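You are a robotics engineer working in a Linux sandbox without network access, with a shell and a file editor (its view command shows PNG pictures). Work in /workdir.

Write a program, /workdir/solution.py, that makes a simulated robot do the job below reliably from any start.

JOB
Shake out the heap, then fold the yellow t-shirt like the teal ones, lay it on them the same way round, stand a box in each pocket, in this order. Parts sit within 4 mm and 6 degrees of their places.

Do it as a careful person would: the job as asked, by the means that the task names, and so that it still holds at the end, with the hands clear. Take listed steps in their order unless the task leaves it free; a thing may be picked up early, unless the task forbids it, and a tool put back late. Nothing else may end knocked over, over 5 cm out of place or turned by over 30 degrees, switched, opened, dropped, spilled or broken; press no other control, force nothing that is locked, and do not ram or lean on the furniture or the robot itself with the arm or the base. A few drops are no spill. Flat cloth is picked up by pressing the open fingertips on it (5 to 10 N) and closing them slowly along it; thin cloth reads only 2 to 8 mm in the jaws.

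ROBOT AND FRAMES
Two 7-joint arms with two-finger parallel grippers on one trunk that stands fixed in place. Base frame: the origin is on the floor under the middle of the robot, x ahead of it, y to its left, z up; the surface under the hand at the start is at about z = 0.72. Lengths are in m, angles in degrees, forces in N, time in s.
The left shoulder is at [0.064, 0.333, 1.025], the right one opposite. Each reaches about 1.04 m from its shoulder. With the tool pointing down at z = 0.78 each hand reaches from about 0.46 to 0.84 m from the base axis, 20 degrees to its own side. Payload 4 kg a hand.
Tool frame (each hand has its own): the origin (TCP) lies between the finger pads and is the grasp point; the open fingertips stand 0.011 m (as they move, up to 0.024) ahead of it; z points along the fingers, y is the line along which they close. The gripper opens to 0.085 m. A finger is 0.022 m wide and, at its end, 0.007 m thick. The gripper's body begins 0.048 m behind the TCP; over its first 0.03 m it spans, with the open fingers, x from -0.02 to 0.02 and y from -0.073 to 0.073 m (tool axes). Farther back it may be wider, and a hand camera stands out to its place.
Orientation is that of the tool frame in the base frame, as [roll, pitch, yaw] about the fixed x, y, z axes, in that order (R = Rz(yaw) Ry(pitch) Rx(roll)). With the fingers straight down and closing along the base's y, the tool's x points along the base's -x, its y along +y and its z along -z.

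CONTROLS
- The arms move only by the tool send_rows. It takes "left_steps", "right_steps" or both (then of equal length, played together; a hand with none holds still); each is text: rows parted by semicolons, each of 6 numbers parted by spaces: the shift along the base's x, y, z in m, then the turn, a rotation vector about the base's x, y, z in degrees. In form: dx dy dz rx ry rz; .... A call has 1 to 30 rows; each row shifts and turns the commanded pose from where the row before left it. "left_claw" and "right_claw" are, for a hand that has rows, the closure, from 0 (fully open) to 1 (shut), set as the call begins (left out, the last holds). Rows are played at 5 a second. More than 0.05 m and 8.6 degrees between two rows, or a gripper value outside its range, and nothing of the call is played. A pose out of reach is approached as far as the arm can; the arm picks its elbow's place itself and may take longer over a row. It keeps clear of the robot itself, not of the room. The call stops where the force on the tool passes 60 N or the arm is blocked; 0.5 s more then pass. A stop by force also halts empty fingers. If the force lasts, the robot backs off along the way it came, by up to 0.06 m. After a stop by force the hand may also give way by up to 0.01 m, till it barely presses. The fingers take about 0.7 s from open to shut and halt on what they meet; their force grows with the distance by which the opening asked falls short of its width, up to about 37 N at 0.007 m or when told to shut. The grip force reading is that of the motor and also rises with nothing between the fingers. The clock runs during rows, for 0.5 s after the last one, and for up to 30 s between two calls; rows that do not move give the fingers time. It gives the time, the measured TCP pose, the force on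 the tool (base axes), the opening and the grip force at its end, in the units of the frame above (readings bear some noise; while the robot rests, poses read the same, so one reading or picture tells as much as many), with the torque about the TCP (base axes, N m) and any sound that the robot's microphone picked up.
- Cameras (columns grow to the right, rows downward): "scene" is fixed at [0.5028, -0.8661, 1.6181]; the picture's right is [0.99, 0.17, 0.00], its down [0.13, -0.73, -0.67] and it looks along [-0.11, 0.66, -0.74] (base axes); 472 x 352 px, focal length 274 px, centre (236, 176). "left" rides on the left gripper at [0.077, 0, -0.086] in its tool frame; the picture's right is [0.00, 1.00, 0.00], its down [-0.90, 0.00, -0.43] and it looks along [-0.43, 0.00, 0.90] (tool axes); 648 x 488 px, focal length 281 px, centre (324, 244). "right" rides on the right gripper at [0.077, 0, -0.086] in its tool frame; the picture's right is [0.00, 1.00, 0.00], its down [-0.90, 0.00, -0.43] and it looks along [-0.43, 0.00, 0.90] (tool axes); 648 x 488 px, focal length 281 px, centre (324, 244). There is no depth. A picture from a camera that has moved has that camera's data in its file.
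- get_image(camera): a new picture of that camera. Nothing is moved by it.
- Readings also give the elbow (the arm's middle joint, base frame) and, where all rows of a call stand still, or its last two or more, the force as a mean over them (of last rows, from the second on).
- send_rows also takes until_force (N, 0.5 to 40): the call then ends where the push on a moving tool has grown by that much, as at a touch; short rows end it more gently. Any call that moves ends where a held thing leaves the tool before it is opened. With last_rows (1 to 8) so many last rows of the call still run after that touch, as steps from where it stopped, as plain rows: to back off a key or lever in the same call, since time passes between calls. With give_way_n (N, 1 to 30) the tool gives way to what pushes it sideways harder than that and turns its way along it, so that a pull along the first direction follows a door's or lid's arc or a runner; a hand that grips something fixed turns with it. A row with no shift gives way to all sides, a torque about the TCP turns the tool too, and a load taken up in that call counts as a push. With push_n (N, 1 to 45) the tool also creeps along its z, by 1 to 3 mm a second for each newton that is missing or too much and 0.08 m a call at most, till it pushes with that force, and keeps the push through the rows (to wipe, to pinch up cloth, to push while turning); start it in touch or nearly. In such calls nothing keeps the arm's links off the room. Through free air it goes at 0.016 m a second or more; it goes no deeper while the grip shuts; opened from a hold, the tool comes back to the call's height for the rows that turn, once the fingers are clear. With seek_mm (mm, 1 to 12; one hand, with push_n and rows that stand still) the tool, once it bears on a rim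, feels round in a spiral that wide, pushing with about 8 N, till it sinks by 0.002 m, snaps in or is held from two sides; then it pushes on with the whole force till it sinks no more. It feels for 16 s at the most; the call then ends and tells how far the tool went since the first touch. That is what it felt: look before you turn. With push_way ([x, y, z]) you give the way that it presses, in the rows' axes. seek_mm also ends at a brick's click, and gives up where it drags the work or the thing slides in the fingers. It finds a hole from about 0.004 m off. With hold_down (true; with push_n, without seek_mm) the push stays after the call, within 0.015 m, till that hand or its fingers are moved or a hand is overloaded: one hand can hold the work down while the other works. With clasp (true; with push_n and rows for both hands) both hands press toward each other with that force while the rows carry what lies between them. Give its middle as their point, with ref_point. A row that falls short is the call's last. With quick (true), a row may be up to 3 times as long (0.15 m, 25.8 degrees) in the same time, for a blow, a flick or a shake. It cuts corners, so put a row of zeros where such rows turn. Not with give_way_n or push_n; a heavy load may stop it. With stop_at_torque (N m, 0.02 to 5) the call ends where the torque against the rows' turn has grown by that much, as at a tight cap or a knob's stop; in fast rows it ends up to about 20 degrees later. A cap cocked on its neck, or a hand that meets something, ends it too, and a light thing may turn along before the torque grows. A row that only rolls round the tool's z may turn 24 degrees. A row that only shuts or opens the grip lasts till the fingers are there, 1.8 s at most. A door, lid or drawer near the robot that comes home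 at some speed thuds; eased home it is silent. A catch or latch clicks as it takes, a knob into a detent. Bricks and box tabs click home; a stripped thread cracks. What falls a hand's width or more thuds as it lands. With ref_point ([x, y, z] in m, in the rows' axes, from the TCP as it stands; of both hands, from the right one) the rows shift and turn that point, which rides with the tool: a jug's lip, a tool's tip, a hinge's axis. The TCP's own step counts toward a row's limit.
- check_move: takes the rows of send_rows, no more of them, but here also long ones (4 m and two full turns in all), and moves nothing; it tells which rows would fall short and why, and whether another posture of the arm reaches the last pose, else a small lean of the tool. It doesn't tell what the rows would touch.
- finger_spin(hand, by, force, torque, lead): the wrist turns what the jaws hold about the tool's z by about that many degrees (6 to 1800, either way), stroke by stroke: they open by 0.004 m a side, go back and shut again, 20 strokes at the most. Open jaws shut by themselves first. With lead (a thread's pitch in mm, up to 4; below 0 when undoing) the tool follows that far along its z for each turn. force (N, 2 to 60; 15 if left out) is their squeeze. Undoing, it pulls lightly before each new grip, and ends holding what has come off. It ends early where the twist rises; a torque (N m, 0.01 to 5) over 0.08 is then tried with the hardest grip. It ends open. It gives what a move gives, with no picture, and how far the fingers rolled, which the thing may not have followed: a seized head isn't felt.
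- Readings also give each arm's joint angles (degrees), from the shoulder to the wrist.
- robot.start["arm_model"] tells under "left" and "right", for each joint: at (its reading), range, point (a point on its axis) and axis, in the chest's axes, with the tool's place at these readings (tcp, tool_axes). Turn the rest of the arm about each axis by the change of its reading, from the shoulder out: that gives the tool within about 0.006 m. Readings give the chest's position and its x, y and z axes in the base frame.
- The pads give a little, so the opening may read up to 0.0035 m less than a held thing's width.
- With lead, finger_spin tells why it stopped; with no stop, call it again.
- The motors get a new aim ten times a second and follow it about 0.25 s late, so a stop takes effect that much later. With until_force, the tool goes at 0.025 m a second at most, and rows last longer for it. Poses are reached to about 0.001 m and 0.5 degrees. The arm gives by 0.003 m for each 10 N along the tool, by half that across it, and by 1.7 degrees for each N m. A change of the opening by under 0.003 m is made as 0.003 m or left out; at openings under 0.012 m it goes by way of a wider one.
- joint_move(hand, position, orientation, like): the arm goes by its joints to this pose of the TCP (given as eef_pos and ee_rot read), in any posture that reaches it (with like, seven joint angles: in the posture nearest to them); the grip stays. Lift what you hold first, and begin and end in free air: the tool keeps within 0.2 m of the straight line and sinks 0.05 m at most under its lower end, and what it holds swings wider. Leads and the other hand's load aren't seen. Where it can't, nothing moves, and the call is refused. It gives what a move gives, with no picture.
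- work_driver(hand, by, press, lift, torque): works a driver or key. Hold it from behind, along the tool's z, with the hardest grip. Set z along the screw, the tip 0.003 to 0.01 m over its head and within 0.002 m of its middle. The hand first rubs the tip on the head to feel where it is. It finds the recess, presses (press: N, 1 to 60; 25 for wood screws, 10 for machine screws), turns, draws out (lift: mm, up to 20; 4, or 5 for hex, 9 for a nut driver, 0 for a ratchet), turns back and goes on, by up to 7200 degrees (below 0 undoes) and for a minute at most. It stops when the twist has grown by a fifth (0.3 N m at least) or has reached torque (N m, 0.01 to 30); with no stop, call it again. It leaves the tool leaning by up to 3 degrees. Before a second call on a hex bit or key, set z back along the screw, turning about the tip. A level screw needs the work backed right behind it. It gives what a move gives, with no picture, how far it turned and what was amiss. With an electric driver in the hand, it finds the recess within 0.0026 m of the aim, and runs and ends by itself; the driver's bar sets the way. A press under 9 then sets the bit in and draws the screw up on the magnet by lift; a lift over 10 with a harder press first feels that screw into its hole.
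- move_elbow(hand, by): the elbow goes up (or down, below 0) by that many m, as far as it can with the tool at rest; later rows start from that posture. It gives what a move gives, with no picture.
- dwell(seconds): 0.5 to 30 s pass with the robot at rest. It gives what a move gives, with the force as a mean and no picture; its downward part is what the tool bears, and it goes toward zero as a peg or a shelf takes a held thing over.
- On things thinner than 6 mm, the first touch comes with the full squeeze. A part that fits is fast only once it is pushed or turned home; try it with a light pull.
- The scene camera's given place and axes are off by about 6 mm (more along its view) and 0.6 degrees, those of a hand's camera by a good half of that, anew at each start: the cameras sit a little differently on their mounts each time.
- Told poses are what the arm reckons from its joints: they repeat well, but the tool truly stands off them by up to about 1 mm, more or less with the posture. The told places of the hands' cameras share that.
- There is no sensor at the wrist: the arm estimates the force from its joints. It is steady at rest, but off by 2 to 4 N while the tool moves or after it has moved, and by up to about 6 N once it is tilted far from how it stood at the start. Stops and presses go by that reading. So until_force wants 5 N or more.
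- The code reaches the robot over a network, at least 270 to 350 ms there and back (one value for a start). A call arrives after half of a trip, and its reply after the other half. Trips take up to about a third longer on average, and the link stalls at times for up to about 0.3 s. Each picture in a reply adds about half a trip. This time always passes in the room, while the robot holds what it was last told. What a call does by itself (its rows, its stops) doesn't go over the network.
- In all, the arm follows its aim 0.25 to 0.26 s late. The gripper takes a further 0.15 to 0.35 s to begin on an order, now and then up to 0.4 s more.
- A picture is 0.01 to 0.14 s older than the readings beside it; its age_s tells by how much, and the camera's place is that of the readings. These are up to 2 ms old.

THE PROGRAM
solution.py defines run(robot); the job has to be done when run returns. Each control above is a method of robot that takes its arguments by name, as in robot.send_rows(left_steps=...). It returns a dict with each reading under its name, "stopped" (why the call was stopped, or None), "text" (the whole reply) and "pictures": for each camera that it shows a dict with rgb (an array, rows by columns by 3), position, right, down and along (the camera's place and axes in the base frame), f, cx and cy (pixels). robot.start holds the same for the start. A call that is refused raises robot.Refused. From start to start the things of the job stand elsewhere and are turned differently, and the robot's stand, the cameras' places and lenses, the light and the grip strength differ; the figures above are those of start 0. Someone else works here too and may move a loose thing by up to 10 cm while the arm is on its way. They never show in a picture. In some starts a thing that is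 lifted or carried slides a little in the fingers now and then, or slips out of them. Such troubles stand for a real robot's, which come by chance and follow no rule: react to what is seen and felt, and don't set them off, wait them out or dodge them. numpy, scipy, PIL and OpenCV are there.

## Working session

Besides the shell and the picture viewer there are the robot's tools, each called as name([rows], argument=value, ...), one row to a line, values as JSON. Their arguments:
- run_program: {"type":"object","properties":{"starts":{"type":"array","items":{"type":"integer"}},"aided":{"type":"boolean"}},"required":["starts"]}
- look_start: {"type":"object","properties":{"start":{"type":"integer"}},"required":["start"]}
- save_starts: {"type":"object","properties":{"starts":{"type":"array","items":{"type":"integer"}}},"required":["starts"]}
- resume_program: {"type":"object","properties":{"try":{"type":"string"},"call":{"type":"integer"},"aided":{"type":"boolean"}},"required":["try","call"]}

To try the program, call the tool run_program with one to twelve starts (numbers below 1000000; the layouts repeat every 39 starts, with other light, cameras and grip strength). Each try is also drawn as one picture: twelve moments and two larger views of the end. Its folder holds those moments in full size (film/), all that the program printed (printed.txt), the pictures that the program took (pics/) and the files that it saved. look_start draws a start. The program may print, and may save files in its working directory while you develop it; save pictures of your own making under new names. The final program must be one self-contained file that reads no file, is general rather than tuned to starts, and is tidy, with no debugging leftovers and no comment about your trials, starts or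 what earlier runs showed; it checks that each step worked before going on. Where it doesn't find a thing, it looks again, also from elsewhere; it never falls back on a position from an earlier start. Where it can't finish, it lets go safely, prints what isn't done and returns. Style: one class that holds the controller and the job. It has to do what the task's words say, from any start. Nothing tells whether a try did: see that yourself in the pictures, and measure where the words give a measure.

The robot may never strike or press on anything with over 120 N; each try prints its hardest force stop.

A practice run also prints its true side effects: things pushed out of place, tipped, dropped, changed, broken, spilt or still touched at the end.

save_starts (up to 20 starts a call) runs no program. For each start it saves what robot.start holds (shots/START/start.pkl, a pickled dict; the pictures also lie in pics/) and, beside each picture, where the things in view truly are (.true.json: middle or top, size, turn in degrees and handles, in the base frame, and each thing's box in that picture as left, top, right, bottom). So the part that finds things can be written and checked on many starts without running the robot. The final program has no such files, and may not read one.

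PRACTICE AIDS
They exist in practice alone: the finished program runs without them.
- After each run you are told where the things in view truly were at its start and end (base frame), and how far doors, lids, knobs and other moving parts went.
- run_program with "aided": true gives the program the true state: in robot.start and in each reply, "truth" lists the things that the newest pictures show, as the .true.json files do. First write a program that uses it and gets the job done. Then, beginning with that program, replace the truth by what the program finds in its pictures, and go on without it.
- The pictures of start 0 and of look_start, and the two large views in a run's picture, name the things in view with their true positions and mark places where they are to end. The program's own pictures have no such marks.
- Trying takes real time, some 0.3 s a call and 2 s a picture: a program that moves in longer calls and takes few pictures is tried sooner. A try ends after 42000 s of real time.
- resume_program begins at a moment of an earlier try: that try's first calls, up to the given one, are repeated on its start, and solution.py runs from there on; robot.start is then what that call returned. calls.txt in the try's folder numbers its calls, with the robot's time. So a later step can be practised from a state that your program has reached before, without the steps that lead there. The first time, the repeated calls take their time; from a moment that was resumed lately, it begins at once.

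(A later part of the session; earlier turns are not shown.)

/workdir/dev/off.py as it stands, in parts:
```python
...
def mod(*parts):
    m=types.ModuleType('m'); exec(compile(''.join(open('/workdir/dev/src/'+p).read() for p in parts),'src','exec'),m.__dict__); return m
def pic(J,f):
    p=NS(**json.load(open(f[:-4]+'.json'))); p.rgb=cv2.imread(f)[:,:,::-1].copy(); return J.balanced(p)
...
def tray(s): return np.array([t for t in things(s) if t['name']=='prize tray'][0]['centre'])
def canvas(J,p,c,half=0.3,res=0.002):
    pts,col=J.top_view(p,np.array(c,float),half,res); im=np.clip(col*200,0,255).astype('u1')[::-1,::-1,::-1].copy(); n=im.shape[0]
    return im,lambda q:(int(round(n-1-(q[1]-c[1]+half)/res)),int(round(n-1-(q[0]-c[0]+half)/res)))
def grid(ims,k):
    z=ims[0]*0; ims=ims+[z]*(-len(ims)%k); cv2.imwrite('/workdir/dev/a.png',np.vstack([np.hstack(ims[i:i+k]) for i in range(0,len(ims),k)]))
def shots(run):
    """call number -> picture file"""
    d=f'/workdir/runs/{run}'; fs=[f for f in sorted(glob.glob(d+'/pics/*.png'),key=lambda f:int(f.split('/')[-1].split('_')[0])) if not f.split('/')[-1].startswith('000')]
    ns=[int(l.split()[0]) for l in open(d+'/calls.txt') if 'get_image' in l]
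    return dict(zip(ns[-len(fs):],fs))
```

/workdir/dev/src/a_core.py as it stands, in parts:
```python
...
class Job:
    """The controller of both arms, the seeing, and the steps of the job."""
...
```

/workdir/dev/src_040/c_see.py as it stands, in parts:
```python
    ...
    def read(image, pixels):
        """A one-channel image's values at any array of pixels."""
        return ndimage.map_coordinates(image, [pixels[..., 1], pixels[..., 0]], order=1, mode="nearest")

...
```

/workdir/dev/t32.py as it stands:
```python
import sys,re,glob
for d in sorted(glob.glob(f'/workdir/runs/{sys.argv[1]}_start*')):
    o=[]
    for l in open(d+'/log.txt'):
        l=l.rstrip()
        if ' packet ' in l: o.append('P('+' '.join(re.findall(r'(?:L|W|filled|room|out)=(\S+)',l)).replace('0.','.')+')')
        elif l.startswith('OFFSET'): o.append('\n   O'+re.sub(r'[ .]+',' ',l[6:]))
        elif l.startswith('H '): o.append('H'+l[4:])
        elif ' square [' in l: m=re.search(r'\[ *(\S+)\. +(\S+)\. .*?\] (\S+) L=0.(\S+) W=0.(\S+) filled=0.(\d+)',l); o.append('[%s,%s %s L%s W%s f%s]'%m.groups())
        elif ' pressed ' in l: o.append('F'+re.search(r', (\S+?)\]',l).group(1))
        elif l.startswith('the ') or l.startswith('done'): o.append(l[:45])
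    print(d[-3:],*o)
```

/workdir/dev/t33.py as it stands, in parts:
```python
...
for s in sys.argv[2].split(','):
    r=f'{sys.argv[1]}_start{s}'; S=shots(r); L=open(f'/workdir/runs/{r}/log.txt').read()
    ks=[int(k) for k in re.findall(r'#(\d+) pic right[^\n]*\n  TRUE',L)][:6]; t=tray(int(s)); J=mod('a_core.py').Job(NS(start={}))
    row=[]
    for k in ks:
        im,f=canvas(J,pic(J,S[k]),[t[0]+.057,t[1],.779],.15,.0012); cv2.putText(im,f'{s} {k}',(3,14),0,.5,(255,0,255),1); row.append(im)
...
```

run_program(starts=[234,243,246,247,250,255,258,260,266,268,271,272], aided=true)

```text
start 234: the program ran to its end; ended at 378 s after 133 calls; force stops 0; side effects: none; picture: runs/042_start234/film.png
truly, at the start (base frame, m): yellow t-shirt middle [0.706, 0.474, 0.752], its own corners (two of the hem, then the upper outer ends) [[0.708, 0.395, 0.721], [0.702, 0.467, 0.721], [0.806, 0.521, 0.721], [0.627, 0.421, 0.721]], the middle of its top edge [0.731, 0.558, 0.725], 21% lying open; wafer cube box middle [0.305, -0.511, 0.757], turned -38.0 degrees; wafer cube box middle [0.399, -0.571, 0.757], turned -81.0 degrees; wafer cube box middle [0.379, -0.502, 0.757], turned 174.0 degrees; wafer cube box middle [0.522, -0.525, 0.757], turned -92.0 degrees; wafer cube box middle [0.606, -0.588, 0.755], turned 49.0 degrees; left full carton flap middle [0.534, -0.855, 1.122], turned to 243.0 degrees (shut 0.0, open 190.0); cubes board middle [0.45, -0.525, 0.723], turned -90.0 degrees; strawberry wafer multipack middle [0.801, -0.556, 0.977], turned 87.0 degrees; folded teal t-shirt middle [0.517, -0.328, 0.755], turned -90.0 degrees; pandan wafer multipack middle [0.801, -0.559, 0.889], turned 87.0 degrees; prize tray middle [0.46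, -0.33, 0.733], turned -90.0 degrees; folded teal t-shirt middle [0.52, -0.332, 0.734], turned -90.0 degrees
truly, at the end (base frame, m): yellow t-shirt middle [0.499, -0.332, 0.779], its own corners (two of the hem, then the upper outer ends) [[0.61, -0.275, 0.779], [0.603, -0.361, 0.776], [0.511, -0.369, 0.779], [0.44, -0.267, 0.774]], the middle of its top edge [0.604, -0.336, 0.774], 26% lying open; wafer cube box middle [0.305, -0.511, 0.757], turned -38.0 degrees; wafer cube box middle [0.399, -0.571, 0.757], turned -81.0 degrees; wafer cube box middle [0.379, -0.502, 0.757], turned 174.0 degrees; wafer cube box middle [0.522, -0.525, 0.757], turned -92.0 degrees; wafer cube box middle [0.606, -0.588, 0.755], turned 49.0 degrees; near empty carton flap middle [0.779, -0.235, 1.004], turned to 212.0 degrees (shut 0.0, open 190.0); folded teal t-shirt middle [0.517, -0.329, 0.755], turned -90.0 degrees; barcode reader middle [0.34, 0.49, 0.742], turned -30.0 degrees; folded teal t-shirt middle [0.52, -0.332, 0.734], turned -90.0 degrees; orange wafer pack middle [0.352, 0.688, 0.752], turned 3.0 degrees; strawberry wafer pack middle [0.52, 0.635, 0.731], turned -86.0 degrees; chocolate wafer pack middle [0.35, 0.69, 0.731], turned -2.0 degrees; prize tray middle [0.46, -0.33, 0.733], turned -90.0 degrees; strawberry wafer multipack middle [0.801, -0.556, 0.977], turned 87.0 degrees; cubes board middle [0.45, -0.525, 0.723], turned -90.0 degrees
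truly, parts that move: left full carton flap turns from 0 (shut) to 190 (open) degrees: 243 at the start, 243 to 243 on the way, 243 at the end; near empty carton flap turns from 0 (shut) to 190 (open) degrees: 212 at the start, 212 to 212 on the way, 212 at the end; barcode reader clear key slides from 0 (shut) to 2 (open) mm: -0 at the start, -0 to -0 on the way, -0 at the end; barcode reader power key slides from 0 (shut) to 2 (open) mm: -0 at the start, -0 to -0 on the way, -0 at the end; cardboard liner flap turns from 0 (shut) to 93 (open) degrees: 93 at the start, 93 to 93 on the way, 93 at the end

start 243: the program ran to its end; ended at 246 s after 87 calls; force stops 0; side effects: none; picture: runs/042_start243/film.png
truly, at the start (base frame, m): yellow t-shirt middle [0.73, 0.542, 0.752], its own corners (two of the hem, then the upper outer ends) [[0.747, 0.465, 0.721], [0.728, 0.535, 0.721], [0.82, 0.607, 0.721], [0.663, 0.476, 0.721]], the middle of its top edge [0.74, 0.629, 0.725], 20% lying open; wafer cube box middle [0.332, -0.483, 0.757], turned 173.0 degrees; wafer cube box middle [0.403, -0.505, 0.757], turned -86.0 degrees; wafer cube box middle [0.469, -0.5, 0.757], turned -84.0 degrees; wafer cube box middle [0.529, -0.503, 0.757], turned 75.0 degrees; wafer cube box middle [0.601, -0.491, 0.757], turned -86.0 degrees; folded teal t-shirt middle [0.517, -0.278, 0.755], turned -90.0 degrees; strawberry wafer multipack middle [0.801, -0.506, 0.977], turned 87.0 degrees; folded teal t-shirt middle [0.52, -0.282, 0.734], turned -90.0 degrees; cubes board middle [0.463, -0.501, 0.723], turned -86.0 degrees; prize tray middle [0.46, -0.28, 0.733], turned -90.0 degrees; near empty carton flap middle [0.779, -0.184, 1.004], turned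 to 212.0 degrees (shut 0.0, open 190.0); pandan wafer multipack middle [0.801, -0.508, 0.889], turned 87.0 degrees; strawberry wafer multipack middle [0.867, -0.508, 0.977], turned 87.0 degrees
truly, at the end (base frame, m): yellow t-shirt middle [0.506, 0.146, 0.727], its own corners (two of the hem, then the upper outer ends) [[0.325, -0.016, 0.722], [0.322, 0.281, 0.723], [0.552, 0.334, 0.731], [0.566, -0.061, 0.726]], the middle of its top edge [0.639, 0.147, 0.722], 69% lying open; wafer cube box middle [0.332, -0.483, 0.757], turned 173.0 degrees; wafer cube box middle [0.403, -0.505, 0.757], turned -86.0 degrees; wafer cube box middle [0.469, -0.5, 0.757], turned -84.0 degrees; wafer cube box middle [0.529, -0.503, 0.757], turned 75.0 degrees; wafer cube box middle [0.601, -0.491, 0.757], turned -86.0 degrees; folded teal t-shirt middle [0.517, -0.278, 0.755], turned -90.0 degrees; folded teal t-shirt middle [0.52, -0.282, 0.734], turned -90.0 degrees; near empty carton flap middle [0.779, -0.184, 1.004], turned to 212.0 degrees (shut 0.0, open 190.0); barcode reader middle [0.34, 0.54, 0.742], turned -30.0 degrees; prize tray middle [0.46, -0.28, 0.733], turned -90.0 degrees; barcode reader clear key middle [0.316, 0.538, 0.763], slid to -0.0 (shut 0.0, open 0.002); barcode reader power key middle [0.33, 0.562, 0.763], slid to -0.0 (shut 0.0, open 0.002); strawberry wafer pack middle [0.52, 0.685, 0.731], turned -86.0 degrees; sponge middle [0.65, 0.74, 0.736], turned -20.0 degrees; empty carton middle [0.972, -0.158, 0.87], turned -88.0 degrees
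truly, parts that move: near empty carton flap turns from 0 (shut) to 190 (open) degrees: 212 at the start, 212 to 212 on the way, 212 at the end; barcode reader clear key slides from 0 (shut) to 2 (open) mm: -0 at the start, -0 to -0 on the way, -0 at the end; barcode reader power key slides from 0 (shut) to 2 (open) mm: -0 at the start, -0 to -0 on the way, -0 at the end

start 246: the program ran to its end; ended at 365 s after 130 calls; force stops 0; side effects: none; picture: runs/042_start246/film.png
truly, at the start (base frame, m): yellow t-shirt middle [0.75, 0.55, 0.752], its own corners (two of the hem, then the upper outer ends) [[0.76, 0.471, 0.721], [0.747, 0.543, 0.721], [0.845, 0.606, 0.721], [0.677, 0.49, 0.721]], the middle of its top edge [0.767, 0.636, 0.725], 21% lying open; wafer cube box middle [0.374, -0.425, 0.757], turned -92.0 degrees; wafer cube box middle [0.44, -0.425, 0.757], turned -90.0 degrees; wafer cube box middle [0.505, -0.4, 0.757], turned 142.0 degrees; wafer cube box middle [0.478, -0.525, 0.737], turned -26.0 degrees; wafer cube box middle [0.577, -0.408, 0.757], turned -49.0 degrees; cubes board middle [0.5, -0.425, 0.723], turned -90.0 degrees; folded teal t-shirt middle [0.567, -0.228, 0.755], turned -90.0 degrees; folded teal t-shirt middle [0.57, -0.232, 0.734], turned -90.0 degrees; prize tray middle [0.51, -0.23, 0.733], turned -90.0 degrees; near empty carton flap middle [0.829, -0.135, 1.004], turned to 212.0 degrees (shut 0.0, open 190.0)
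truly, at the end (base frame, m): yellow t-shirt middle [0.561, -0.224, 0.778], its own corners (two of the hem, then the upper outer ends) [[0.674, -0.173, 0.776], [0.665, -0.26, 0.781], [0.538, -0.249, 0.781], [0.555, -0.19, 0.772]], the middle of its top edge [0.655, -0.234, 0.772], 27% lying open; wafer cube box middle [0.374, -0.425, 0.757], turned -92.0 degrees; wafer cube box middle [0.44, -0.425, 0.757], turned -90.0 degrees; wafer cube box middle [0.505, -0.4, 0.757], turned 142.0 degrees; wafer cube box middle [0.478, -0.525, 0.737], turned -26.0 degrees; wafer cube box middle [0.577, -0.408, 0.757], turned -49.0 degrees; barcode reader middle [0.39, 0.59, 0.742], turned -30.0 degrees; near empty carton flap middle [0.829, -0.135, 1.004], turned to 212.0 degrees (shut 0.0, open 190.0); folded teal t-shirt middle [0.567, -0.228, 0.755], turned -90.0 degrees; folded teal t-shirt middle [0.57, -0.232, 0.734], turned -90.0 degrees; prize tray middle [0.51, -0.23, 0.733], turned -90.0 degrees; orange wafer pack middle [0.402, 0.788, 0.752], turned 3.0 degrees; chocolate wafer pack middle [0.4, 0.79, 0.731], turned -2.0 degrees; strawberry wafer pack middle [0.57, 0.735, 0.731], turned -86.0 degrees; cubes board middle [0.5, -0.425, 0.723], turned -90.0 degrees
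truly, parts that move: near empty carton flap turns from 0 (shut) to 190 (open) degrees: 212 at the start, 212 to 212 on the way, 212 at the end; barcode reader clear key slides from 0 (shut) to 2 (open) mm: -0 at the start, -0 to -0 on the way, -0 at the end; barcode reader power key slides from 0 (shut) to 2 (open) mm: -0 at the start, -0 to -0 on the way, -0 at the end

start 247: the program ran to its end; ended at 361 s after 125 calls; force stops 0; side effects: none; picture: runs/042_start247/film.png
truly, at the start (base frame, m): yellow t-shirt middle [0.721, 0.595, 0.752], its own corners (two of the hem, then the upper outer ends) [[0.752, 0.521, 0.721], [0.72, 0.587, 0.721], [0.798, 0.674, 0.721], [0.667, 0.517, 0.721]], the middle of its top edge [0.715, 0.682, 0.725], 21% lying open; wafer cube box middle [0.261, -0.519, 0.737], turned -21.0 degrees; wafer cube box middle [0.387, -0.472, 0.757], turned -70.0 degrees; wafer cube box middle [0.456, -0.425, 0.757], turned -88.0 degrees; wafer cube box middle [0.516, -0.447, 0.757], turned 49.0 degrees; wafer cube box middle [0.613, -0.474, 0.757], turned 109.0 degrees; cubes board middle [0.45, -0.425, 0.723], turned -90.0 degrees; prize tray middle [0.46, -0.23, 0.733], turned -90.0 degrees; folded teal t-shirt middle [0.517, -0.228, 0.755], turned -90.0 degrees; folded teal t-shirt middle [0.52, -0.232, 0.734], turned -90.0 degrees; pandan wafer multipack middle [0.801, -0.459, 0.889], turned 87.0 degrees; near empty carton flap middle [0.779, -0.135, 1.004], turned to 212.0 degrees (shut 0.0, open 190.0)
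truly, at the end (base frame, m): yellow t-shirt middle [0.502, -0.229, 0.778], its own corners (two of the hem, then the upper outer ends) [[0.627, -0.179, 0.776], [0.595, -0.247, 0.787], [0.502, -0.283, 0.78], [0.482, -0.192, 0.775]], the middle of its top edge [0.591, -0.214, 0.777], 27% lying open; wafer cube box middle [0.261, -0.519, 0.737], turned -21.0 degrees; wafer cube box middle [0.387, -0.472, 0.757], turned -70.0 degrees; wafer cube box middle [0.456, -0.425, 0.757], turned -88.0 degrees; wafer cube box middle [0.516, -0.447, 0.757], turned 49.0 degrees; wafer cube box middle [0.613, -0.474, 0.757], turned 109.0 degrees; near empty carton flap middle [0.779, -0.135, 1.004], turned to 212.0 degrees (shut 0.0, open 190.0); folded teal t-shirt middle [0.517, -0.229, 0.755], turned -90.0 degrees; barcode reader middle [0.34, 0.59, 0.742], turned -30.0 degrees; folded teal t-shirt middle [0.52, -0.232, 0.734], turned -90.0 degrees; prize tray middle [0.46, -0.23, 0.733], turned -90.0 degrees; orange wafer pack middle [0.352, 0.788, 0.752], turned 3.0 degrees; strawberry wafer pack middle [0.52, 0.735, 0.731], turned -86.0 degrees; chocolate wafer pack middle [0.35, 0.79, 0.731], turned -2.0 degrees; cubes board middle [0.45, -0.425, 0.723], turned -90.0 degrees
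truly, parts that move: near empty carton flap turns from 0 (shut) to 190 (open) degrees: 212 at the start, 212 to 212 on the way, 212 at the end; barcode reader clear key slides from 0 (shut) to 2 (open) mm: -0 at the start, -0 to -0 on the way, -0 at the end; barcode reader power key slides from 0 (shut) to 2 (open) mm: -0 at the start, -0 to -0 on the way, -0 at the end; cardboard liner flap turns from 0 (shut) to 93 (open) degrees: 93 at the start, 93 to 93 on the way, 93 at the end

start 250: the program ran to its end; ended at 371 s after 130 calls; force stops 0; side effects: none; picture: runs/042_start250/film.png
truly, at the start (base frame, m): yellow t-shirt middle [0.799, 0.473, 0.752], its own corners (two of the hem, then the upper outer ends) [[0.809, 0.394, 0.721], [0.796, 0.466, 0.721], [0.893, 0.53, 0.721], [0.726, 0.413, 0.721]], the middle of its top edge [0.815, 0.559, 0.725], 20% lying open; wafer cube box middle [0.366, -0.525, 0.755], turned 176.0 degrees; wafer cube box middle [0.46, -0.485, 0.757], turned 178.0 degrees; wafer cube box middle [0.539, -0.585, 0.756], turned 27.0 degrees; wafer cube box middle [0.622, -0.525, 0.757], turned -92.0 degrees; wafer cube box middle [0.688, -0.525, 0.757], turned -90.0 degrees; cubes board middle [0.55, -0.525, 0.723], turned -90.0 degrees; folded teal t-shirt middle [0.617, -0.328, 0.755], turned -90.0 degrees; prize tray middle [0.56, -0.33, 0.733], turned -90.0 degrees; folded teal t-shirt middle [0.62, -0.332, 0.734], turned -90.0 degrees; strawberry wafer multipack middle [0.901, -0.556, 0.977], turned 87.0 degrees; pandan wafer multipack middle [0.901, -0.559, 0.889], turned 87.0 degrees; near empty carton flap middle [0.879, -0.235, 1.004], turned to 212.0 degrees (shut 0.0, open 190.0);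 pandan wafer multipack middle [0.888, -0.771, 0.889], turned 87.0 degrees
truly, at the end (base frame, m): yellow t-shirt middle [0.602, -0.331, 0.778], its own corners (two of the hem, then the upper outer ends) [[0.704, -0.276, 0.773], [0.705, -0.382, 0.775], [0.592, -0.394, 0.782], [0.574, -0.302, 0.772]], the middle of its top edge [0.707, -0.333, 0.771], 27% lying open; wafer cube box middle [0.366, -0.525, 0.755], turned 176.0 degrees; wafer cube box middle [0.46, -0.485, 0.757], turned 178.0 degrees; wafer cube box middle [0.539, -0.585, 0.756], turned 27.0 degrees; wafer cube box middle [0.622, -0.525, 0.757], turned -92.0 degrees; wafer cube box middle [0.688, -0.525, 0.757], turned -90.0 degrees; barcode reader middle [0.44, 0.49, 0.742], turned -30.0 degrees; folded teal t-shirt middle [0.617, -0.328, 0.755], turned -90.0 degrees; near empty carton flap middle [0.879, -0.235, 1.004], turned to 212.0 degrees (shut 0.0, open 190.0); orange wafer pack middle [0.452, 0.688, 0.752], turned 3.0 degrees; folded teal t-shirt middle [0.62, -0.332, 0.734], turned -90.0 degrees; prize tray middle [0.56, -0.33, 0.733], turned -90.0 degrees; chocolate wafer pack middle [0.45, 0.69, 0.731], turned -2.0 degrees; strawberry wafer pack middle [0.62, 0.635, 0.731], turned -86.0 degrees; cubes board middle [0.55, -0.525, 0.723], turned -90.0 degrees; strawberry wafer multipack middle [0.901, -0.556, 0.977], turned 87.0 degrees
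truly, parts that move: near empty carton flap turns from 0 (shut) to 190 (open) degrees: 212 at the start, 212 to 212 on the way, 212 at the end; barcode reader clear key slides from 0 (shut) to 2 (open) mm: -0 at the start, -0 to -0 on the way, -0 at the end; barcode reader power key slides from 0 (shut) to 2 (open) mm: -0 at the start, -0 to -0 on the way, -0 at the end; cardboard liner flap turns from 0 (shut) to 93 (open) degrees: 93 at the start, 93 to 93 on the way, 93 at the end

start 255: the program ran to its end; ended at 357 s after 125 calls; force stops 0; side effects: none; picture: runs/042_start255/film.png
truly, at the start (base frame, m): yellow t-shirt middle [0.704, 0.183, 0.752], its own corners (two of the hem, then the upper outer ends) [[0.716, 0.104, 0.721], [0.701, 0.176, 0.721], [0.797, 0.242, 0.721], [0.632, 0.121, 0.721]], the middle of its top edge [0.718, 0.269, 0.725], 21% lying open; wafer cube box middle [0.324, -0.775, 0.757], turned -92.0 degrees; wafer cube box middle [0.307, -0.88, 0.737], turned -3.0 degrees; wafer cube box middle [0.456, -0.804, 0.757], turned -74.0 degrees; wafer cube box middle [0.522, -0.775, 0.757], turned -92.0 degrees; wafer cube box middle [0.381, -0.782, 0.757], turned -114.0 degrees; folded teal t-shirt middle [0.517, -0.578, 0.755], turned -90.0 degrees; prize tray middle [0.46, -0.58, 0.733], turned -90.0 degrees; folded teal t-shirt middle [0.52, -0.582, 0.734], turned -90.0 degrees; near empty carton flap middle [0.779, -0.485, 1.004], turned to 212.0 degrees (shut 0.0, open 190.0); barcode reader middle [0.34, 0.24, 0.742], turned -30.0 degrees
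truly, at the end (base frame, m): yellow t-shirt middle [0.509, -0.576, 0.78], its own corners (two of the hem, then the upper outer ends) [[0.629, -0.551, 0.775], [0.599, -0.598, 0.78], [0.482, -0.631, 0.779], [0.489, -0.555, 0.77]], the middle of its top edge [0.606, -0.585, 0.774], 24% lying open; wafer cube box middle [0.324, -0.775, 0.757], turned -92.0 degrees; wafer cube box middle [0.307, -0.88, 0.737], turned -3.0 degrees; wafer cube box middle [0.456, -0.804, 0.757], turned -74.0 degrees; wafer cube box middle [0.522, -0.775, 0.757], turned -92.0 degrees; wafer cube box middle [0.381, -0.782, 0.757], turned -114.0 degrees; barcode reader power key middle [0.33, 0.262, 0.763], slid to -0.0 (shut 0.0, open 0.002); barcode reader clear key middle [0.316, 0.238, 0.763], slid to -0.0 (shut 0.0, open 0.002); folded teal t-shirt middle [0.517, -0.579, 0.755], turned -90.0 degrees; barcode reader middle [0.34, 0.24, 0.742], turned -30.0 degrees; near empty carton flap middle [0.779, -0.485, 1.004], turned to 212.0 degrees (shut 0.0, open 190.0); folded teal t-shirt middle [0.52, -0.582, 0.734], turned -90.0 degrees; orange wafer pack middle [0.352, 0.438, 0.752], turned 3.0 degrees; prize tray middle [0.46, -0.58, 0.733], turned -90.0 degrees; strawberry wafer pack middle [0.52, 0.385, 0.731], turned -86.0 degrees; chocolate wafer pack middle [0.35, 0.44, 0.731], turned -2.0 degrees
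truly, parts that move: near empty carton flap turns from 0 (shut) to 190 (open) degrees: 212 at the start, 212 to 212 on the way, 212 at the end; barcode reader clear key slides from 0 (shut) to 2 (open) mm: -0 at the start, -0 to -0 on the way, -0 at the end; barcode reader power key slides from 0 (shut) to 2 (open) mm: -0 at the start, -0 to -0 on the way, -0 at the end; cardboard liner flap turns from 0 (shut) to 93 (open) degrees: 93 at the start, 93 to 93 on the way, 93 at the end

start 258: the program ran to its end; ended at 224 s after 79 calls; force stops 0; side effects: none; picture: runs/042_start258/film.png
truly, at the start (base frame, m): yellow t-shirt middle [0.799, 0.408, 0.752], its own corners (two of the hem, then the upper outer ends) [[0.806, 0.328, 0.721], [0.796, 0.401, 0.721], [0.896, 0.46, 0.721], [0.723, 0.35, 0.721]], the middle of its top edge [0.819, 0.493, 0.725], 21% lying open; wafer cube box middle [0.413, -0.679, 0.737], turned 178.0 degrees; wafer cube box middle [0.544, -0.675, 0.737], turned 177.0 degrees; wafer cube box middle [0.556, -0.563, 0.757], turned -133.0 degrees; wafer cube box middle [0.622, -0.575, 0.757], turned -92.0 degrees; wafer cube box middle [0.694, -0.611, 0.757], turned -60.0 degrees; cubes board middle [0.55, -0.575, 0.723], turned -90.0 degrees; prize tray middle [0.56, -0.38, 0.733], turned -90.0 degrees; folded teal t-shirt middle [0.617, -0.378, 0.755], turned -90.0 degrees; folded teal t-shirt middle [0.62, -0.382, 0.734], turned -90.0 degrees
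truly, at the end (base frame, m): yellow t-shirt middle [0.55, 0.066, 0.744], its own corners (two of the hem, then the upper outer ends) [[0.443, 0.067, 0.722], [0.605, 0.1, 0.721], [0.538, 0.092, 0.721], [0.492, -0.001, 0.721]], the middle of its top edge [0.625, 0.003, 0.735], 25% lying open; wafer cube box middle [0.413, -0.679, 0.737], turned 178.0 degrees; wafer cube box middle [0.544, -0.675, 0.737], turned 177.0 degrees; wafer cube box middle [0.556, -0.563, 0.757], turned -133.0 degrees; wafer cube box middle [0.622, -0.575, 0.757], turned -92.0 degrees; wafer cube box middle [0.694, -0.611, 0.757], turned -60.0 degrees; barcode reader power key middle [0.43, 0.462, 0.763], slid to -0.0 (shut 0.0, open 0.002); barcode reader clear key middle [0.416, 0.438, 0.763], slid to -0.0 (shut 0.0, open 0.002); barcode reader middle [0.44, 0.44, 0.742], turned -30.0 degrees; folded teal t-shirt middle [0.617, -0.378, 0.755], turned -90.0 degrees; near empty carton flap middle [0.879, -0.284, 1.004], turned to 212.0 degrees (shut 0.0, open 190.0); orange wafer pack middle [0.452, 0.638, 0.752], turned 3.0 degrees; folded teal t-shirt middle [0.62, -0.382, 0.734], turned -90.0 degrees; prize tray middle [0.56, -0.38, 0.733], turned -90.0 degrees; chocolate wafer pack middle [0.45, 0.64, 0.731], turned -2.0 degrees; strawberry wafer pack middle [0.62, 0.585, 0.731], turned -86.0 degrees
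truly, parts that move: near empty carton flap turns from 0 (shut) to 190 (open) degrees: 212 at the start, 212 to 212 on the way, 212 at the end; barcode reader clear key slides from 0 (shut) to 2 (open) mm: -0 at the start, -0 to -0 on the way, -0 at the end; barcode reader power key slides from 0 (shut) to 2 (open) mm: -0 at the start, -0 to -0 on the way, -0 at the end

start 260: the program ran to its end; ended at 348 s after 130 calls; force stops 0; side effects: none; picture: runs/042_start260/film.png
truly, at the start (base frame, m): yellow t-shirt middle [0.778, 0.414, 0.752], its own corners (two of the hem, then the upper outer ends) [[0.761, 0.337, 0.721], [0.773, 0.409, 0.721], [0.886, 0.435, 0.721], [0.689, 0.382, 0.721]], the middle of its top edge [0.823, 0.489, 0.725], 21% lying open; wafer cube box middle [0.316, -0.547, 0.755], turned 131.0 degrees; wafer cube box middle [0.441, -0.633, 0.756], turned -67.0 degrees; wafer cube box middle [0.506, -0.575, 0.757], turned -88.0 degrees; wafer cube box middle [0.573, -0.638, 0.755], turned 84.0 degrees; wafer cube box middle [0.66, -0.623, 0.757], turned -45.0 degrees; cubes board middle [0.5, -0.575, 0.723], turned -90.0 degrees; left full carton flap middle [0.584, -0.905, 1.122], turned to 243.0 degrees (shut 0.0, open 190.0); prize tray middle [0.51, -0.38, 0.733], turned -90.0 degrees; folded teal t-shirt middle [0.567, -0.378, 0.755], turned -90.0 degrees; folded teal t-shirt middle [0.57, -0.382, 0.734], turned -90.0 degrees; strawberry wafer multipack middle [0.851, -0.606, 0.977], turned 87.0 degrees; pandan wafer multipack middle [0.851, -0.608, 0.889], turned 87.0 degrees
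truly, at the end (base frame, m): yellow t-shirt middle [0.558, -0.382, 0.778], its own corners (two of the hem, then the upper outer ends) [[0.666, -0.328, 0.78], [0.66, -0.411, 0.777], [0.555, -0.444, 0.78], [0.54, -0.346, 0.774]], the middle of its top edge [0.657, -0.385, 0.772], 25% lying open; wafer cube box middle [0.316, -0.547, 0.755], turned 131.0 degrees; wafer cube box middle [0.441, -0.633, 0.756], turned -67.0 degrees; wafer cube box middle [0.506, -0.575, 0.757], turned -88.0 degrees; wafer cube box middle [0.573, -0.638, 0.755], turned 84.0 degrees; wafer cube box middle [0.66, -0.623, 0.757], turned -45.0 degrees; barcode reader power key middle [0.38, 0.462, 0.763], slid to -0.0 (shut 0.0, open 0.002); barcode reader clear key middle [0.366, 0.438, 0.763], slid to -0.0 (shut 0.0, open 0.002); near empty carton flap middle [0.829, -0.284, 1.004], turned to 212.0 degrees (shut 0.0, open 190.0); barcode reader middle [0.39, 0.44, 0.742], turned -30.0 degrees; folded teal t-shirt middle [0.567, -0.378, 0.755], turned -90.0 degrees; orange wafer pack middle [0.402, 0.638, 0.752], turned 3.0 degrees; folded teal t-shirt middle [0.57, -0.382, 0.734], turned -90.0 degrees; prize tray middle [0.51, -0.38, 0.733], turned -90.0 degrees; chocolate wafer pack middle [0.4, 0.64, 0.731], turned -2.0 degrees; strawberry wafer pack middle [0.57, 0.585, 0.731], turned -86.0 degrees
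truly, parts that move: left full carton flap turns from 0 (shut) to 190 (open) degrees: 243 at the start, 243 to 243 on the way, 243 at the end; near empty carton flap turns from 0 (shut) to 190 (open) degrees: 212 at the start, 212 to 212 on the way, 212 at the end; barcode reader power key slides from 0 (shut) to 2 (open) mm: -0 at the start, -0 to -0 on the way, -0 at the end; barcode reader clear key slides from 0 (shut) to 2 (open) mm: -0 at the start, -0 to -0 on the way, -0 at the end; cardboard liner flap turns from 0 (shut) to 93 (open) degrees: 93 at the start, 93 to 93 on the way, 93 at the end

start 266: the program ran to its end; ended at 387 s after 137 calls; force stops 0; side effects: none; picture: runs/042_start266/film.png
truly, at the start (base frame, m): yellow t-shirt middle [0.791, 0.664, 0.752], its own corners (two of the hem, then the upper outer ends) [[0.791, 0.585, 0.721], [0.787, 0.658, 0.721], [0.892, 0.708, 0.721], [0.711, 0.614, 0.721]], the middle of its top edge [0.819, 0.747, 0.725], 21% lying open; wafer cube box middle [0.47, -0.366, 0.757], turned 96.0 degrees; wafer cube box middle [0.479, -0.43, 0.757], turned -4.0 degrees; wafer cube box middle [0.547, -0.383, 0.757], turned -87.0 degrees; wafer cube box middle [0.619, -0.405, 0.757], turned -178.0 degrees; wafer cube box middle [0.718, -0.364, 0.756], turned -148.0 degrees; prize tray middle [0.56, -0.18, 0.733], turned -90.0 degrees; folded teal t-shirt middle [0.617, -0.178, 0.755], turned -90.0 degrees; cubes board middle [0.541, -0.383, 0.723], turned -89.0 degrees; folded teal t-shirt middle [0.62, -0.182, 0.734], turned -90.0 degrees; strawberry wafer multipack middle [0.901, -0.406, 0.977], turned 87.0 degrees; near empty carton flap middle [0.879, -0.084, 1.004],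 turned to 212.0 degrees (shut 0.0, open 190.0); pandan wafer multipack middle [0.901, -0.408, 0.889], turned 87.0 degrees
truly, at the end (base frame, m): yellow t-shirt middle [0.602, -0.174, 0.778], its own corners (two of the hem, then the upper outer ends) [[0.719, -0.138, 0.786], [0.706, -0.195, 0.788], [0.583, -0.214, 0.774], [0.578, -0.12, 0.775]], the middle of its top edge [0.698, -0.182, 0.786], 25% lying open; wafer cube box middle [0.47, -0.366, 0.757], turned 96.0 degrees; wafer cube box middle [0.479, -0.43, 0.757], turned -4.0 degrees; wafer cube box middle [0.547, -0.383, 0.757], turned -87.0 degrees; wafer cube box middle [0.619, -0.405, 0.757], turned -178.0 degrees; wafer cube box middle [0.718, -0.364, 0.756], turned -148.0 degrees; barcode reader middle [0.44, 0.64, 0.742], turned -30.0 degrees; folded teal t-shirt middle [0.618, -0.178, 0.755], turned -90.0 degrees; prize tray middle [0.56, -0.18, 0.733], turned -90.0 degrees; folded teal t-shirt middle [0.62, -0.182, 0.734], turned -90.0 degrees; near empty carton flap middle [0.879, -0.084, 1.004], turned to 212.0 degrees (shut 0.0, open 190.0); cubes board middle [0.541, -0.383, 0.723], turned -89.0 degrees; strawberry wafer multipack middle [0.901, -0.406, 0.977], turned 87.0 degrees
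truly, parts that move: near empty carton flap turns from 0 (shut) to 190 (open) degrees: 212 at the start, 212 to 212 on the way, 212 at the end; left full carton flap turns from 0 (shut) to 190 (open) degrees: 243 at the start, 243 to 243 on the way, 243 at the end; barcode reader power key slides from 0 (shut) to 2 (open) mm: -0 at the start, -0 to -0 on the way, -0 at the end; barcode reader clear key slides from 0 (shut) to 2 (open) mm: -0 at the start, -0 to -0 on the way, -0 at the end; cardboard liner flap turns from 0 (shut) to 93 (open) degrees: 93 at the start, 93 to 93 on the way, 93 at the end

start 268: the program ran to its end; ended at 370 s after 131 calls; force stops 0; side effects: none; picture: runs/042_start268/film.png
truly, at the start (base frame, m): yellow t-shirt middle [0.762, 0.557, 0.752], its own corners (two of the hem, then the upper outer ends) [[0.77, 0.478, 0.721], [0.759, 0.55, 0.721], [0.858, 0.612, 0.721], [0.688, 0.498, 0.721]], the middle of its top edge [0.78, 0.643, 0.725], 21% lying open; wafer cube box middle [0.382, -0.525, 0.737], turned 20.0 degrees; wafer cube box middle [0.44, -0.425, 0.757], turned -90.0 degrees; wafer cube box middle [0.49, -0.459, 0.757], turned 95.0 degrees; wafer cube box middle [0.572, -0.425, 0.757], turned -92.0 degrees; wafer cube box middle [0.678, -0.408, 0.756], turned -41.0 degrees; cubes board middle [0.5, -0.425, 0.723], turned -90.0 degrees; folded teal t-shirt middle [0.567, -0.228, 0.755], turned -90.0 degrees; prize tray middle [0.51, -0.23, 0.733], turned -90.0 degrees; folded teal t-shirt middle [0.57, -0.232, 0.734], turned -90.0 degrees; pandan wafer multipack middle [0.851, -0.459, 0.889], turned 87.0 degrees
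truly, at the end (base frame, m): yellow t-shirt middle [0.55, -0.223, 0.779], its own corners (two of the hem, then the upper outer ends) [[0.655, -0.177, 0.78], [0.642, -0.281, 0.782], [0.54, -0.235, 0.773], [0.544, -0.153, 0.777]], the middle of its top edge [0.653, -0.239, 0.77], 25% lying open; wafer cube box middle [0.382, -0.525, 0.737], turned 20.0 degrees; wafer cube box middle [0.44, -0.425, 0.757], turned -90.0 degrees; wafer cube box middle [0.49, -0.459, 0.757], turned 95.0 degrees; wafer cube box middle [0.572, -0.425, 0.757], turned -92.0 degrees; wafer cube box middle [0.678, -0.408, 0.756], turned -41.0 degrees; near empty carton flap middle [0.829, -0.135, 1.004], turned to 212.0 degrees (shut 0.0, open 190.0); barcode reader middle [0.39, 0.59, 0.742], turned -30.0 degrees; folded teal t-shirt middle [0.567, -0.229, 0.755], turned -90.0 degrees; folded teal t-shirt middle [0.57, -0.232, 0.734], turned -90.0 degrees; prize tray middle [0.51, -0.23, 0.733], turned -90.0 degrees; orange wafer pack middle [0.402, 0.788, 0.752], turned 3.0 degrees; chocolate wafer pack middle [0.4, 0.79, 0.731], turned -2.0 degrees; strawberry wafer pack middle [0.57, 0.735, 0.731], turned -86.0 degrees; cubes board middle [0.5, -0.425, 0.723], turned -90.0 degrees
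truly, parts that move: near empty carton flap turns from 0 (shut) to 190 (open) degrees: 212 at the start, 212 to 212 on the way, 212 at the end; barcode reader clear key slides from 0 (shut) to 2 (open) mm: -0 at the start, -0 to -0 on the way, -0 at the end; barcode reader power key slides from 0 (shut) to 2 (open) mm: -0 at the start, -0 to -0 on the way, -0 at the end; cardboard liner flap turns from 0 (shut) to 93 (open) degrees: 93 at the start, 93 to 93 on the way, 93 at the end

start 271: the program ran to its end; ended at 358 s after 134 calls; force stops 0; side effects: none; picture: runs/042_start271/film.png
truly, at the start (base frame, m): yellow t-shirt middle [0.666, 0.439, 0.752], its own corners (two of the hem, then the upper outer ends) [[0.673, 0.359, 0.721], [0.663, 0.432, 0.721], [0.763, 0.491, 0.721], [0.59, 0.381, 0.721]], the middle of its top edge [0.686, 0.524, 0.725], 21% lying open; wafer cube box middle [0.262, -0.602, 0.757], turned 44.0 degrees; wafer cube box middle [0.533, -0.543, 0.757], turned 8.0 degrees; wafer cube box middle [0.407, -0.614, 0.757], turned 111.0 degrees; wafer cube box middle [0.346, -0.539, 0.757], turned 171.0 degrees; wafer cube box middle [0.558, -0.605, 0.757], turned 153.0 degrees; strawberry wafer multipack middle [0.751, -0.606, 0.977], turned 87.0 degrees; left full carton flap middle [0.484, -0.905, 1.122], turned to 243.0 degrees (shut 0.0, open 190.0); cubes board middle [0.4, -0.575, 0.723], turned -90.0 degrees; pandan wafer multipack middle [0.751, -0.608, 0.889], turned 87.0 degrees; near empty carton flap middle [0.729, -0.284, 1.004], turned to 212.0 degrees (shut 0.0, open 190.0); folded teal t-shirt middle [0.467, -0.378, 0.755], turned -90.0 degrees; folded teal t-shirt middle [0.47, -0.382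, 0.734], turned -90.0 degrees; pandan wafer multipack middle [0.738, -0.82, 0.889], turned 87.0 degrees; prize tray middle [0.41, -0.38, 0.733], turned -90.0 degrees; pandan wafer multipack middle [0.804, -0.825, 0.889], turned 87.0 degrees
truly, at the end (base frame, m): yellow t-shirt middle [0.461, -0.378, 0.778], its own corners (two of the hem, then the upper outer ends) [[0.564, -0.323, 0.786], [0.563, -0.405, 0.777], [0.444, -0.436, 0.775], [0.436, -0.349, 0.771]], the middle of its top edge [0.561, -0.37, 0.781], 26% lying open; wafer cube box middle [0.262, -0.602, 0.757], turned 44.0 degrees; wafer cube box middle [0.533, -0.543, 0.757], turned 8.0 degrees; wafer cube box middle [0.407, -0.614, 0.757], turned 111.0 degrees; wafer cube box middle [0.346, -0.539, 0.757], turned 171.0 degrees; wafer cube box middle [0.558, -0.605, 0.757], turned 153.0 degrees; near empty carton flap middle [0.729, -0.284, 1.004], turned to 212.0 degrees (shut 0.0, open 190.0); folded teal t-shirt middle [0.467, -0.378, 0.755], turned -90.0 degrees; folded teal t-shirt middle [0.47, -0.382, 0.734], turned -90.0 degrees; barcode reader middle [0.29, 0.44, 0.742], turned -30.0 degrees; strawberry wafer pack middle [0.47, 0.585, 0.731], turned -86.0 degrees; orange wafer pack middle [0.302, 0.638, 0.752], turned 3.0 degrees; strawberry wafer multipack middle [0.751, -0.606, 0.977], turned 87.0 degrees; prize tray middle [0.41, -0.38, 0.733], turned -90.0 degrees; chocolate wafer pack middle [0.3, 0.64, 0.731], turned -2.0 degrees; sponge middle [0.6, 0.64, 0.736], turned -20.0 degrees
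truly, parts that move: left full carton flap turns from 0 (shut) to 190 (open) degrees: 243 at the start, 243 to 243 on the way, 243 at the end; near empty carton flap turns from 0 (shut) to 190 (open) degrees: 212 at the start, 212 to 212 on the way, 212 at the end; barcode reader clear key slides from 0 (shut) to 2 (open) mm: -0 at the start, -0 to -0 on the way, -0 at the end; barcode reader power key slides from 0 (shut) to 2 (open) mm: -0 at the start, -0 to -0 on the way, -0 at the end; cardboard liner flap turns from 0 (shut) to 93 (open) degrees: 93 at the start, 93 to 93 on the way, 93 at the end

start 272: the program ran to its end; ended at 387 s after 133 calls; force stops 0; side effects: none; picture: runs/042_start272/film.png
truly, at the start (base frame, m): yellow t-shirt middle [0.702, 0.532, 0.752], its own corners (two of the hem, then the upper outer ends) [[0.694, 0.453, 0.721], [0.698, 0.526, 0.721], [0.808, 0.566, 0.721], [0.618, 0.49, 0.721]], the middle of its top edge [0.738, 0.612, 0.725], 21% lying open; wafer cube box middle [0.324, -0.475, 0.757], turned -92.0 degrees; wafer cube box middle [0.423, -0.504, 0.757], turned -50.0 degrees; wafer cube box middle [0.503, -0.46, 0.757], turned -176.0 degrees; wafer cube box middle [0.522, -0.541, 0.755], turned 126.0 degrees; wafer cube box middle [0.621, -0.536, 0.755], turned -71.0 degrees; left full carton flap middle [0.534, -0.805, 1.122], turned to 243.0 degrees (shut 0.0, open 190.0); strawberry wafer multipack middle [0.801, -0.506, 0.977], turned 87.0 degrees; cubes board middle [0.45, -0.475, 0.723], turned -90.0 degrees; pandan wafer multipack middle [0.801, -0.509, 0.889], turned 87.0 degrees; prize tray middle [0.46, -0.28, 0.733], turned -90.0 degrees; strawberry wafer multipack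 middle [0.867, -0.508, 0.977], turned 87.0 degrees; folded teal t-shirt middle [0.517, -0.278, 0.755], turned -90.0 degrees; pandan wafer multipack middle [0.788, -0.72, 0.889], turned 87.0 degrees; folded teal t-shirt middle [0.52, -0.282, 0.734], turned -90.0 degrees; near empty carton flap middle [0.779, -0.185, 1.004], turned to 212.0 degrees (shut 0.0, open 190.0)
truly, at the end (base frame, m): yellow t-shirt middle [0.506, -0.279, 0.777], its own corners (two of the hem, then the upper outer ends) [[0.615, -0.231, 0.771], [0.587, -0.309, 0.786], [0.519, -0.255, 0.778], [0.517, -0.316, 0.779]], the middle of its top edge [0.609, -0.271, 0.769], 27% lying open; wafer cube box middle [0.324, -0.475, 0.757], turned -92.0 degrees; wafer cube box middle [0.423, -0.504, 0.757], turned -50.0 degrees; wafer cube box middle [0.503, -0.46, 0.757], turned -176.0 degrees; wafer cube box middle [0.522, -0.541, 0.755], turned 126.0 degrees; wafer cube box middle [0.621, -0.536, 0.755], turned -71.0 degrees; near empty carton flap middle [0.779, -0.185, 1.004], turned to 212.0 degrees (shut 0.0, open 190.0); barcode reader power key middle [0.33, 0.562, 0.763], slid to -0.0 (shut 0.0, open 0.002); barcode reader clear key middle [0.316, 0.538, 0.763], slid to -0.0 (shut 0.0, open 0.002); folded teal t-shirt middle [0.517, -0.279, 0.755], turned -90.0 degrees; barcode reader middle [0.34, 0.54, 0.742], turned -30.0 degrees; folded teal t-shirt middle [0.52, -0.282, 0.734], turned -90.0 degrees; orange wafer pack middle [0.352, 0.738, 0.752], turned 3.0 degrees; strawberry wafer pack middle [0.52, 0.685, 0.731], turned -86.0 degrees; prize tray middle [0.46, -0.28, 0.733], turned -90.0 degrees; strawberry wafer multipack middle [0.801, -0.506, 0.977], turned 87.0 degrees
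truly, parts that move: left full carton flap turns from 0 (shut) to 190 (open) degrees: 243 at the start, 243 to 243 on the way, 243 at the end; near empty carton flap turns from 0 (shut) to 190 (open) degrees: 212 at the start, 212 to 212 on the way, 212 at the end; barcode reader power key slides from 0 (shut) to 2 (open) mm: -0 at the start, -0 to -0 on the way, -0 at the end; barcode reader clear key slides from 0 (shut) to 2 (open) mm: -0 at the start, -0 to -0 on the way, -0 at the end; cardboard liner flap turns from 0 (shut) to 93 (open) degrees: 93 at the start, 93 to 93 on the way, 93 at the end
```

```bash
cd /workdir/dev; python3 t32.py 042; python3 - <<'E'
from off import *
import re
ims=[]
for s in '234,246,247,250,255,260,266,268,271,272'.split(','):
    r=f'042_start{s}'; S=shots(r); L=open(f'/workdir/runs/{r}/log.txt').read()
    ks=[int(k) for k in re.findall(r'#(\d+) pic right[^\n]*\n  TRUE',L)][:3]; t=tray(int(s)); J=mod('a_core.py').Job(NS(start={}))
    row=[]
    for k in ks:
        im,f=canvas(J,pic(J,S[k]),[t[0]+.062,t[1],.779],.15,.0012); cv2.putText(im,f'{s} {k}',(3,14),0,.5,(255,0,255),1); row.append(im)
    ims+=[row[0]*0]*(3-len(row))+row
grid(ims,6)
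E
```

```text
234 P(.216 .183 .94 .006 .006) P(.208 .189 .92 .004 .008) [8,2 -1.7 L213 W187 f95] P(.213 .187 .95 .005 .003) the LAY is good 
   O right [ 46 -11 0 ] (0 035, 0 012, 0 03) [-35,20 -11.7 L202 W195 f91] [10,7 -0.5 L213 W199 f92] P(.213 .199 .92 .007 .006)
243
246 P(.209 .182 .95 -.000 .007) P(.202 .187 .95 .003 .003) [2,-0 0.1 L212 W184 f93] P(.212 .184 .93 .001 .008) the LAY is good 
   O left [42 10 0 ] (0 046, 0 004, 0) [-40,-19 6.2 L222 W180 f85] [-3,-5 0.2 L210 W186 f92] P(.210 .186 .92 .002 .006)
247 P(.213 .186 .93 .009 .007) P(.210 .185 .93 .008 .005) [-13,-3 4.3 L217 W188 f90] P(.217 .188 .90 .005 .015) the LAY is good [3,-3 0.0 L226 W190 f90] P(.226 .190 .90 .017 .010)
250 P(.210 .188 .95 .004 .006) P(.205 .190 .96 .005 .004) [2,3 1.5 L208 W193 f92] P(.208 .193 .92 -.004 .008) the LAY is good 
   O right [24 1 0 ] (0 035, 0 012, 0 03) [-24,9 -8.5 L207 W191 f93] [4,-0 1.3 L210 W195 f93] P(.210 .195 .93 -.001 .009)
255 P(.206 .174 .95 .003 .006) P(.207 .176 .94 .004 .009) [3,-1 12.6 L209 W179 f92] P(.209 .179 .92 .000 .008) the shirt does not lie square on the pile 
   O left [22 1 0 ] (0 035, 0 012, 0 03) the fingers did not catch the cloth
258 the cloth slipped from the fingers
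260 P(.213 .185 .94 .009 .009) P(.212 .184 .93 .008 .009) [-2,4 3.6 L208 W187 f94] P(.208 .187 .94 -.007 .007) the LAY is good 
   O right [30 -4 0 ] (0 046, 0 004, 0) [-30,16 -6.4 L203 W187 f93] [-1,3 0.8 L202 W190 f94] the shirt's front does not lie smooth on top
266 P(.211 .174 .95 .008 .007) P(.205 .176 .95 .012 .004) [1,-0 -3.7 L207 W173 f95] P(.207 .173 .95 .007 .008) the LAY is good 
   O left [32 -4 0 ] (0 035, 0 012, 0 03) [-25,-11 8.5 L207 W173 f95] [3,-4 -0.1 L211 W175 f95] P(.211 .175 .95 .012 .006)
268 P(.207 .176 .96 -.002 .009) P(.206 .179 .97 .003 .005) [-1,-1 0.5 L206 W186 f94] P(.206 .186 .94 -.010 .008) the LAY is good 
   O right [21 -9 0 ] (0 046, 0 004, 0) [-27,9 -5.3 L206 W186 f91] [8,4 1.2 L200 W193 f91] P(.200 .193 .91 -.010 .013) the folded shirt is not of the pile's size
271 P(.202 .186 .95 .001 .004) P(.209 .186 .92 .003 .009) [-5,-5 6.2 L209 W190 f93] P(.209 .190 .93 .004 .007) the LAY is good 
   O right [46 2 0 ] (0 035, 0 004, 0) [-38,9 -4.9 L214 W187 f88] [-5,2 -1.3 L207 W192 f95] P(.207 .192 .95 .004 .002)
272 P(.217 .186 .93 .000 .014) P(.215 .186 .93 -.000 .011) [6,2 -0.9 L217 W187 f93] P(.217 .187 .93 -.003 .010) the LAY is good 
   O left [40 5 0 ] (0 035, 0 004, 0) [-27,-13 9.6 L210 W192 f92] [4,-2 1.2 L218 W189 f92] P(.218 .189 .92 .000 .009)
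```

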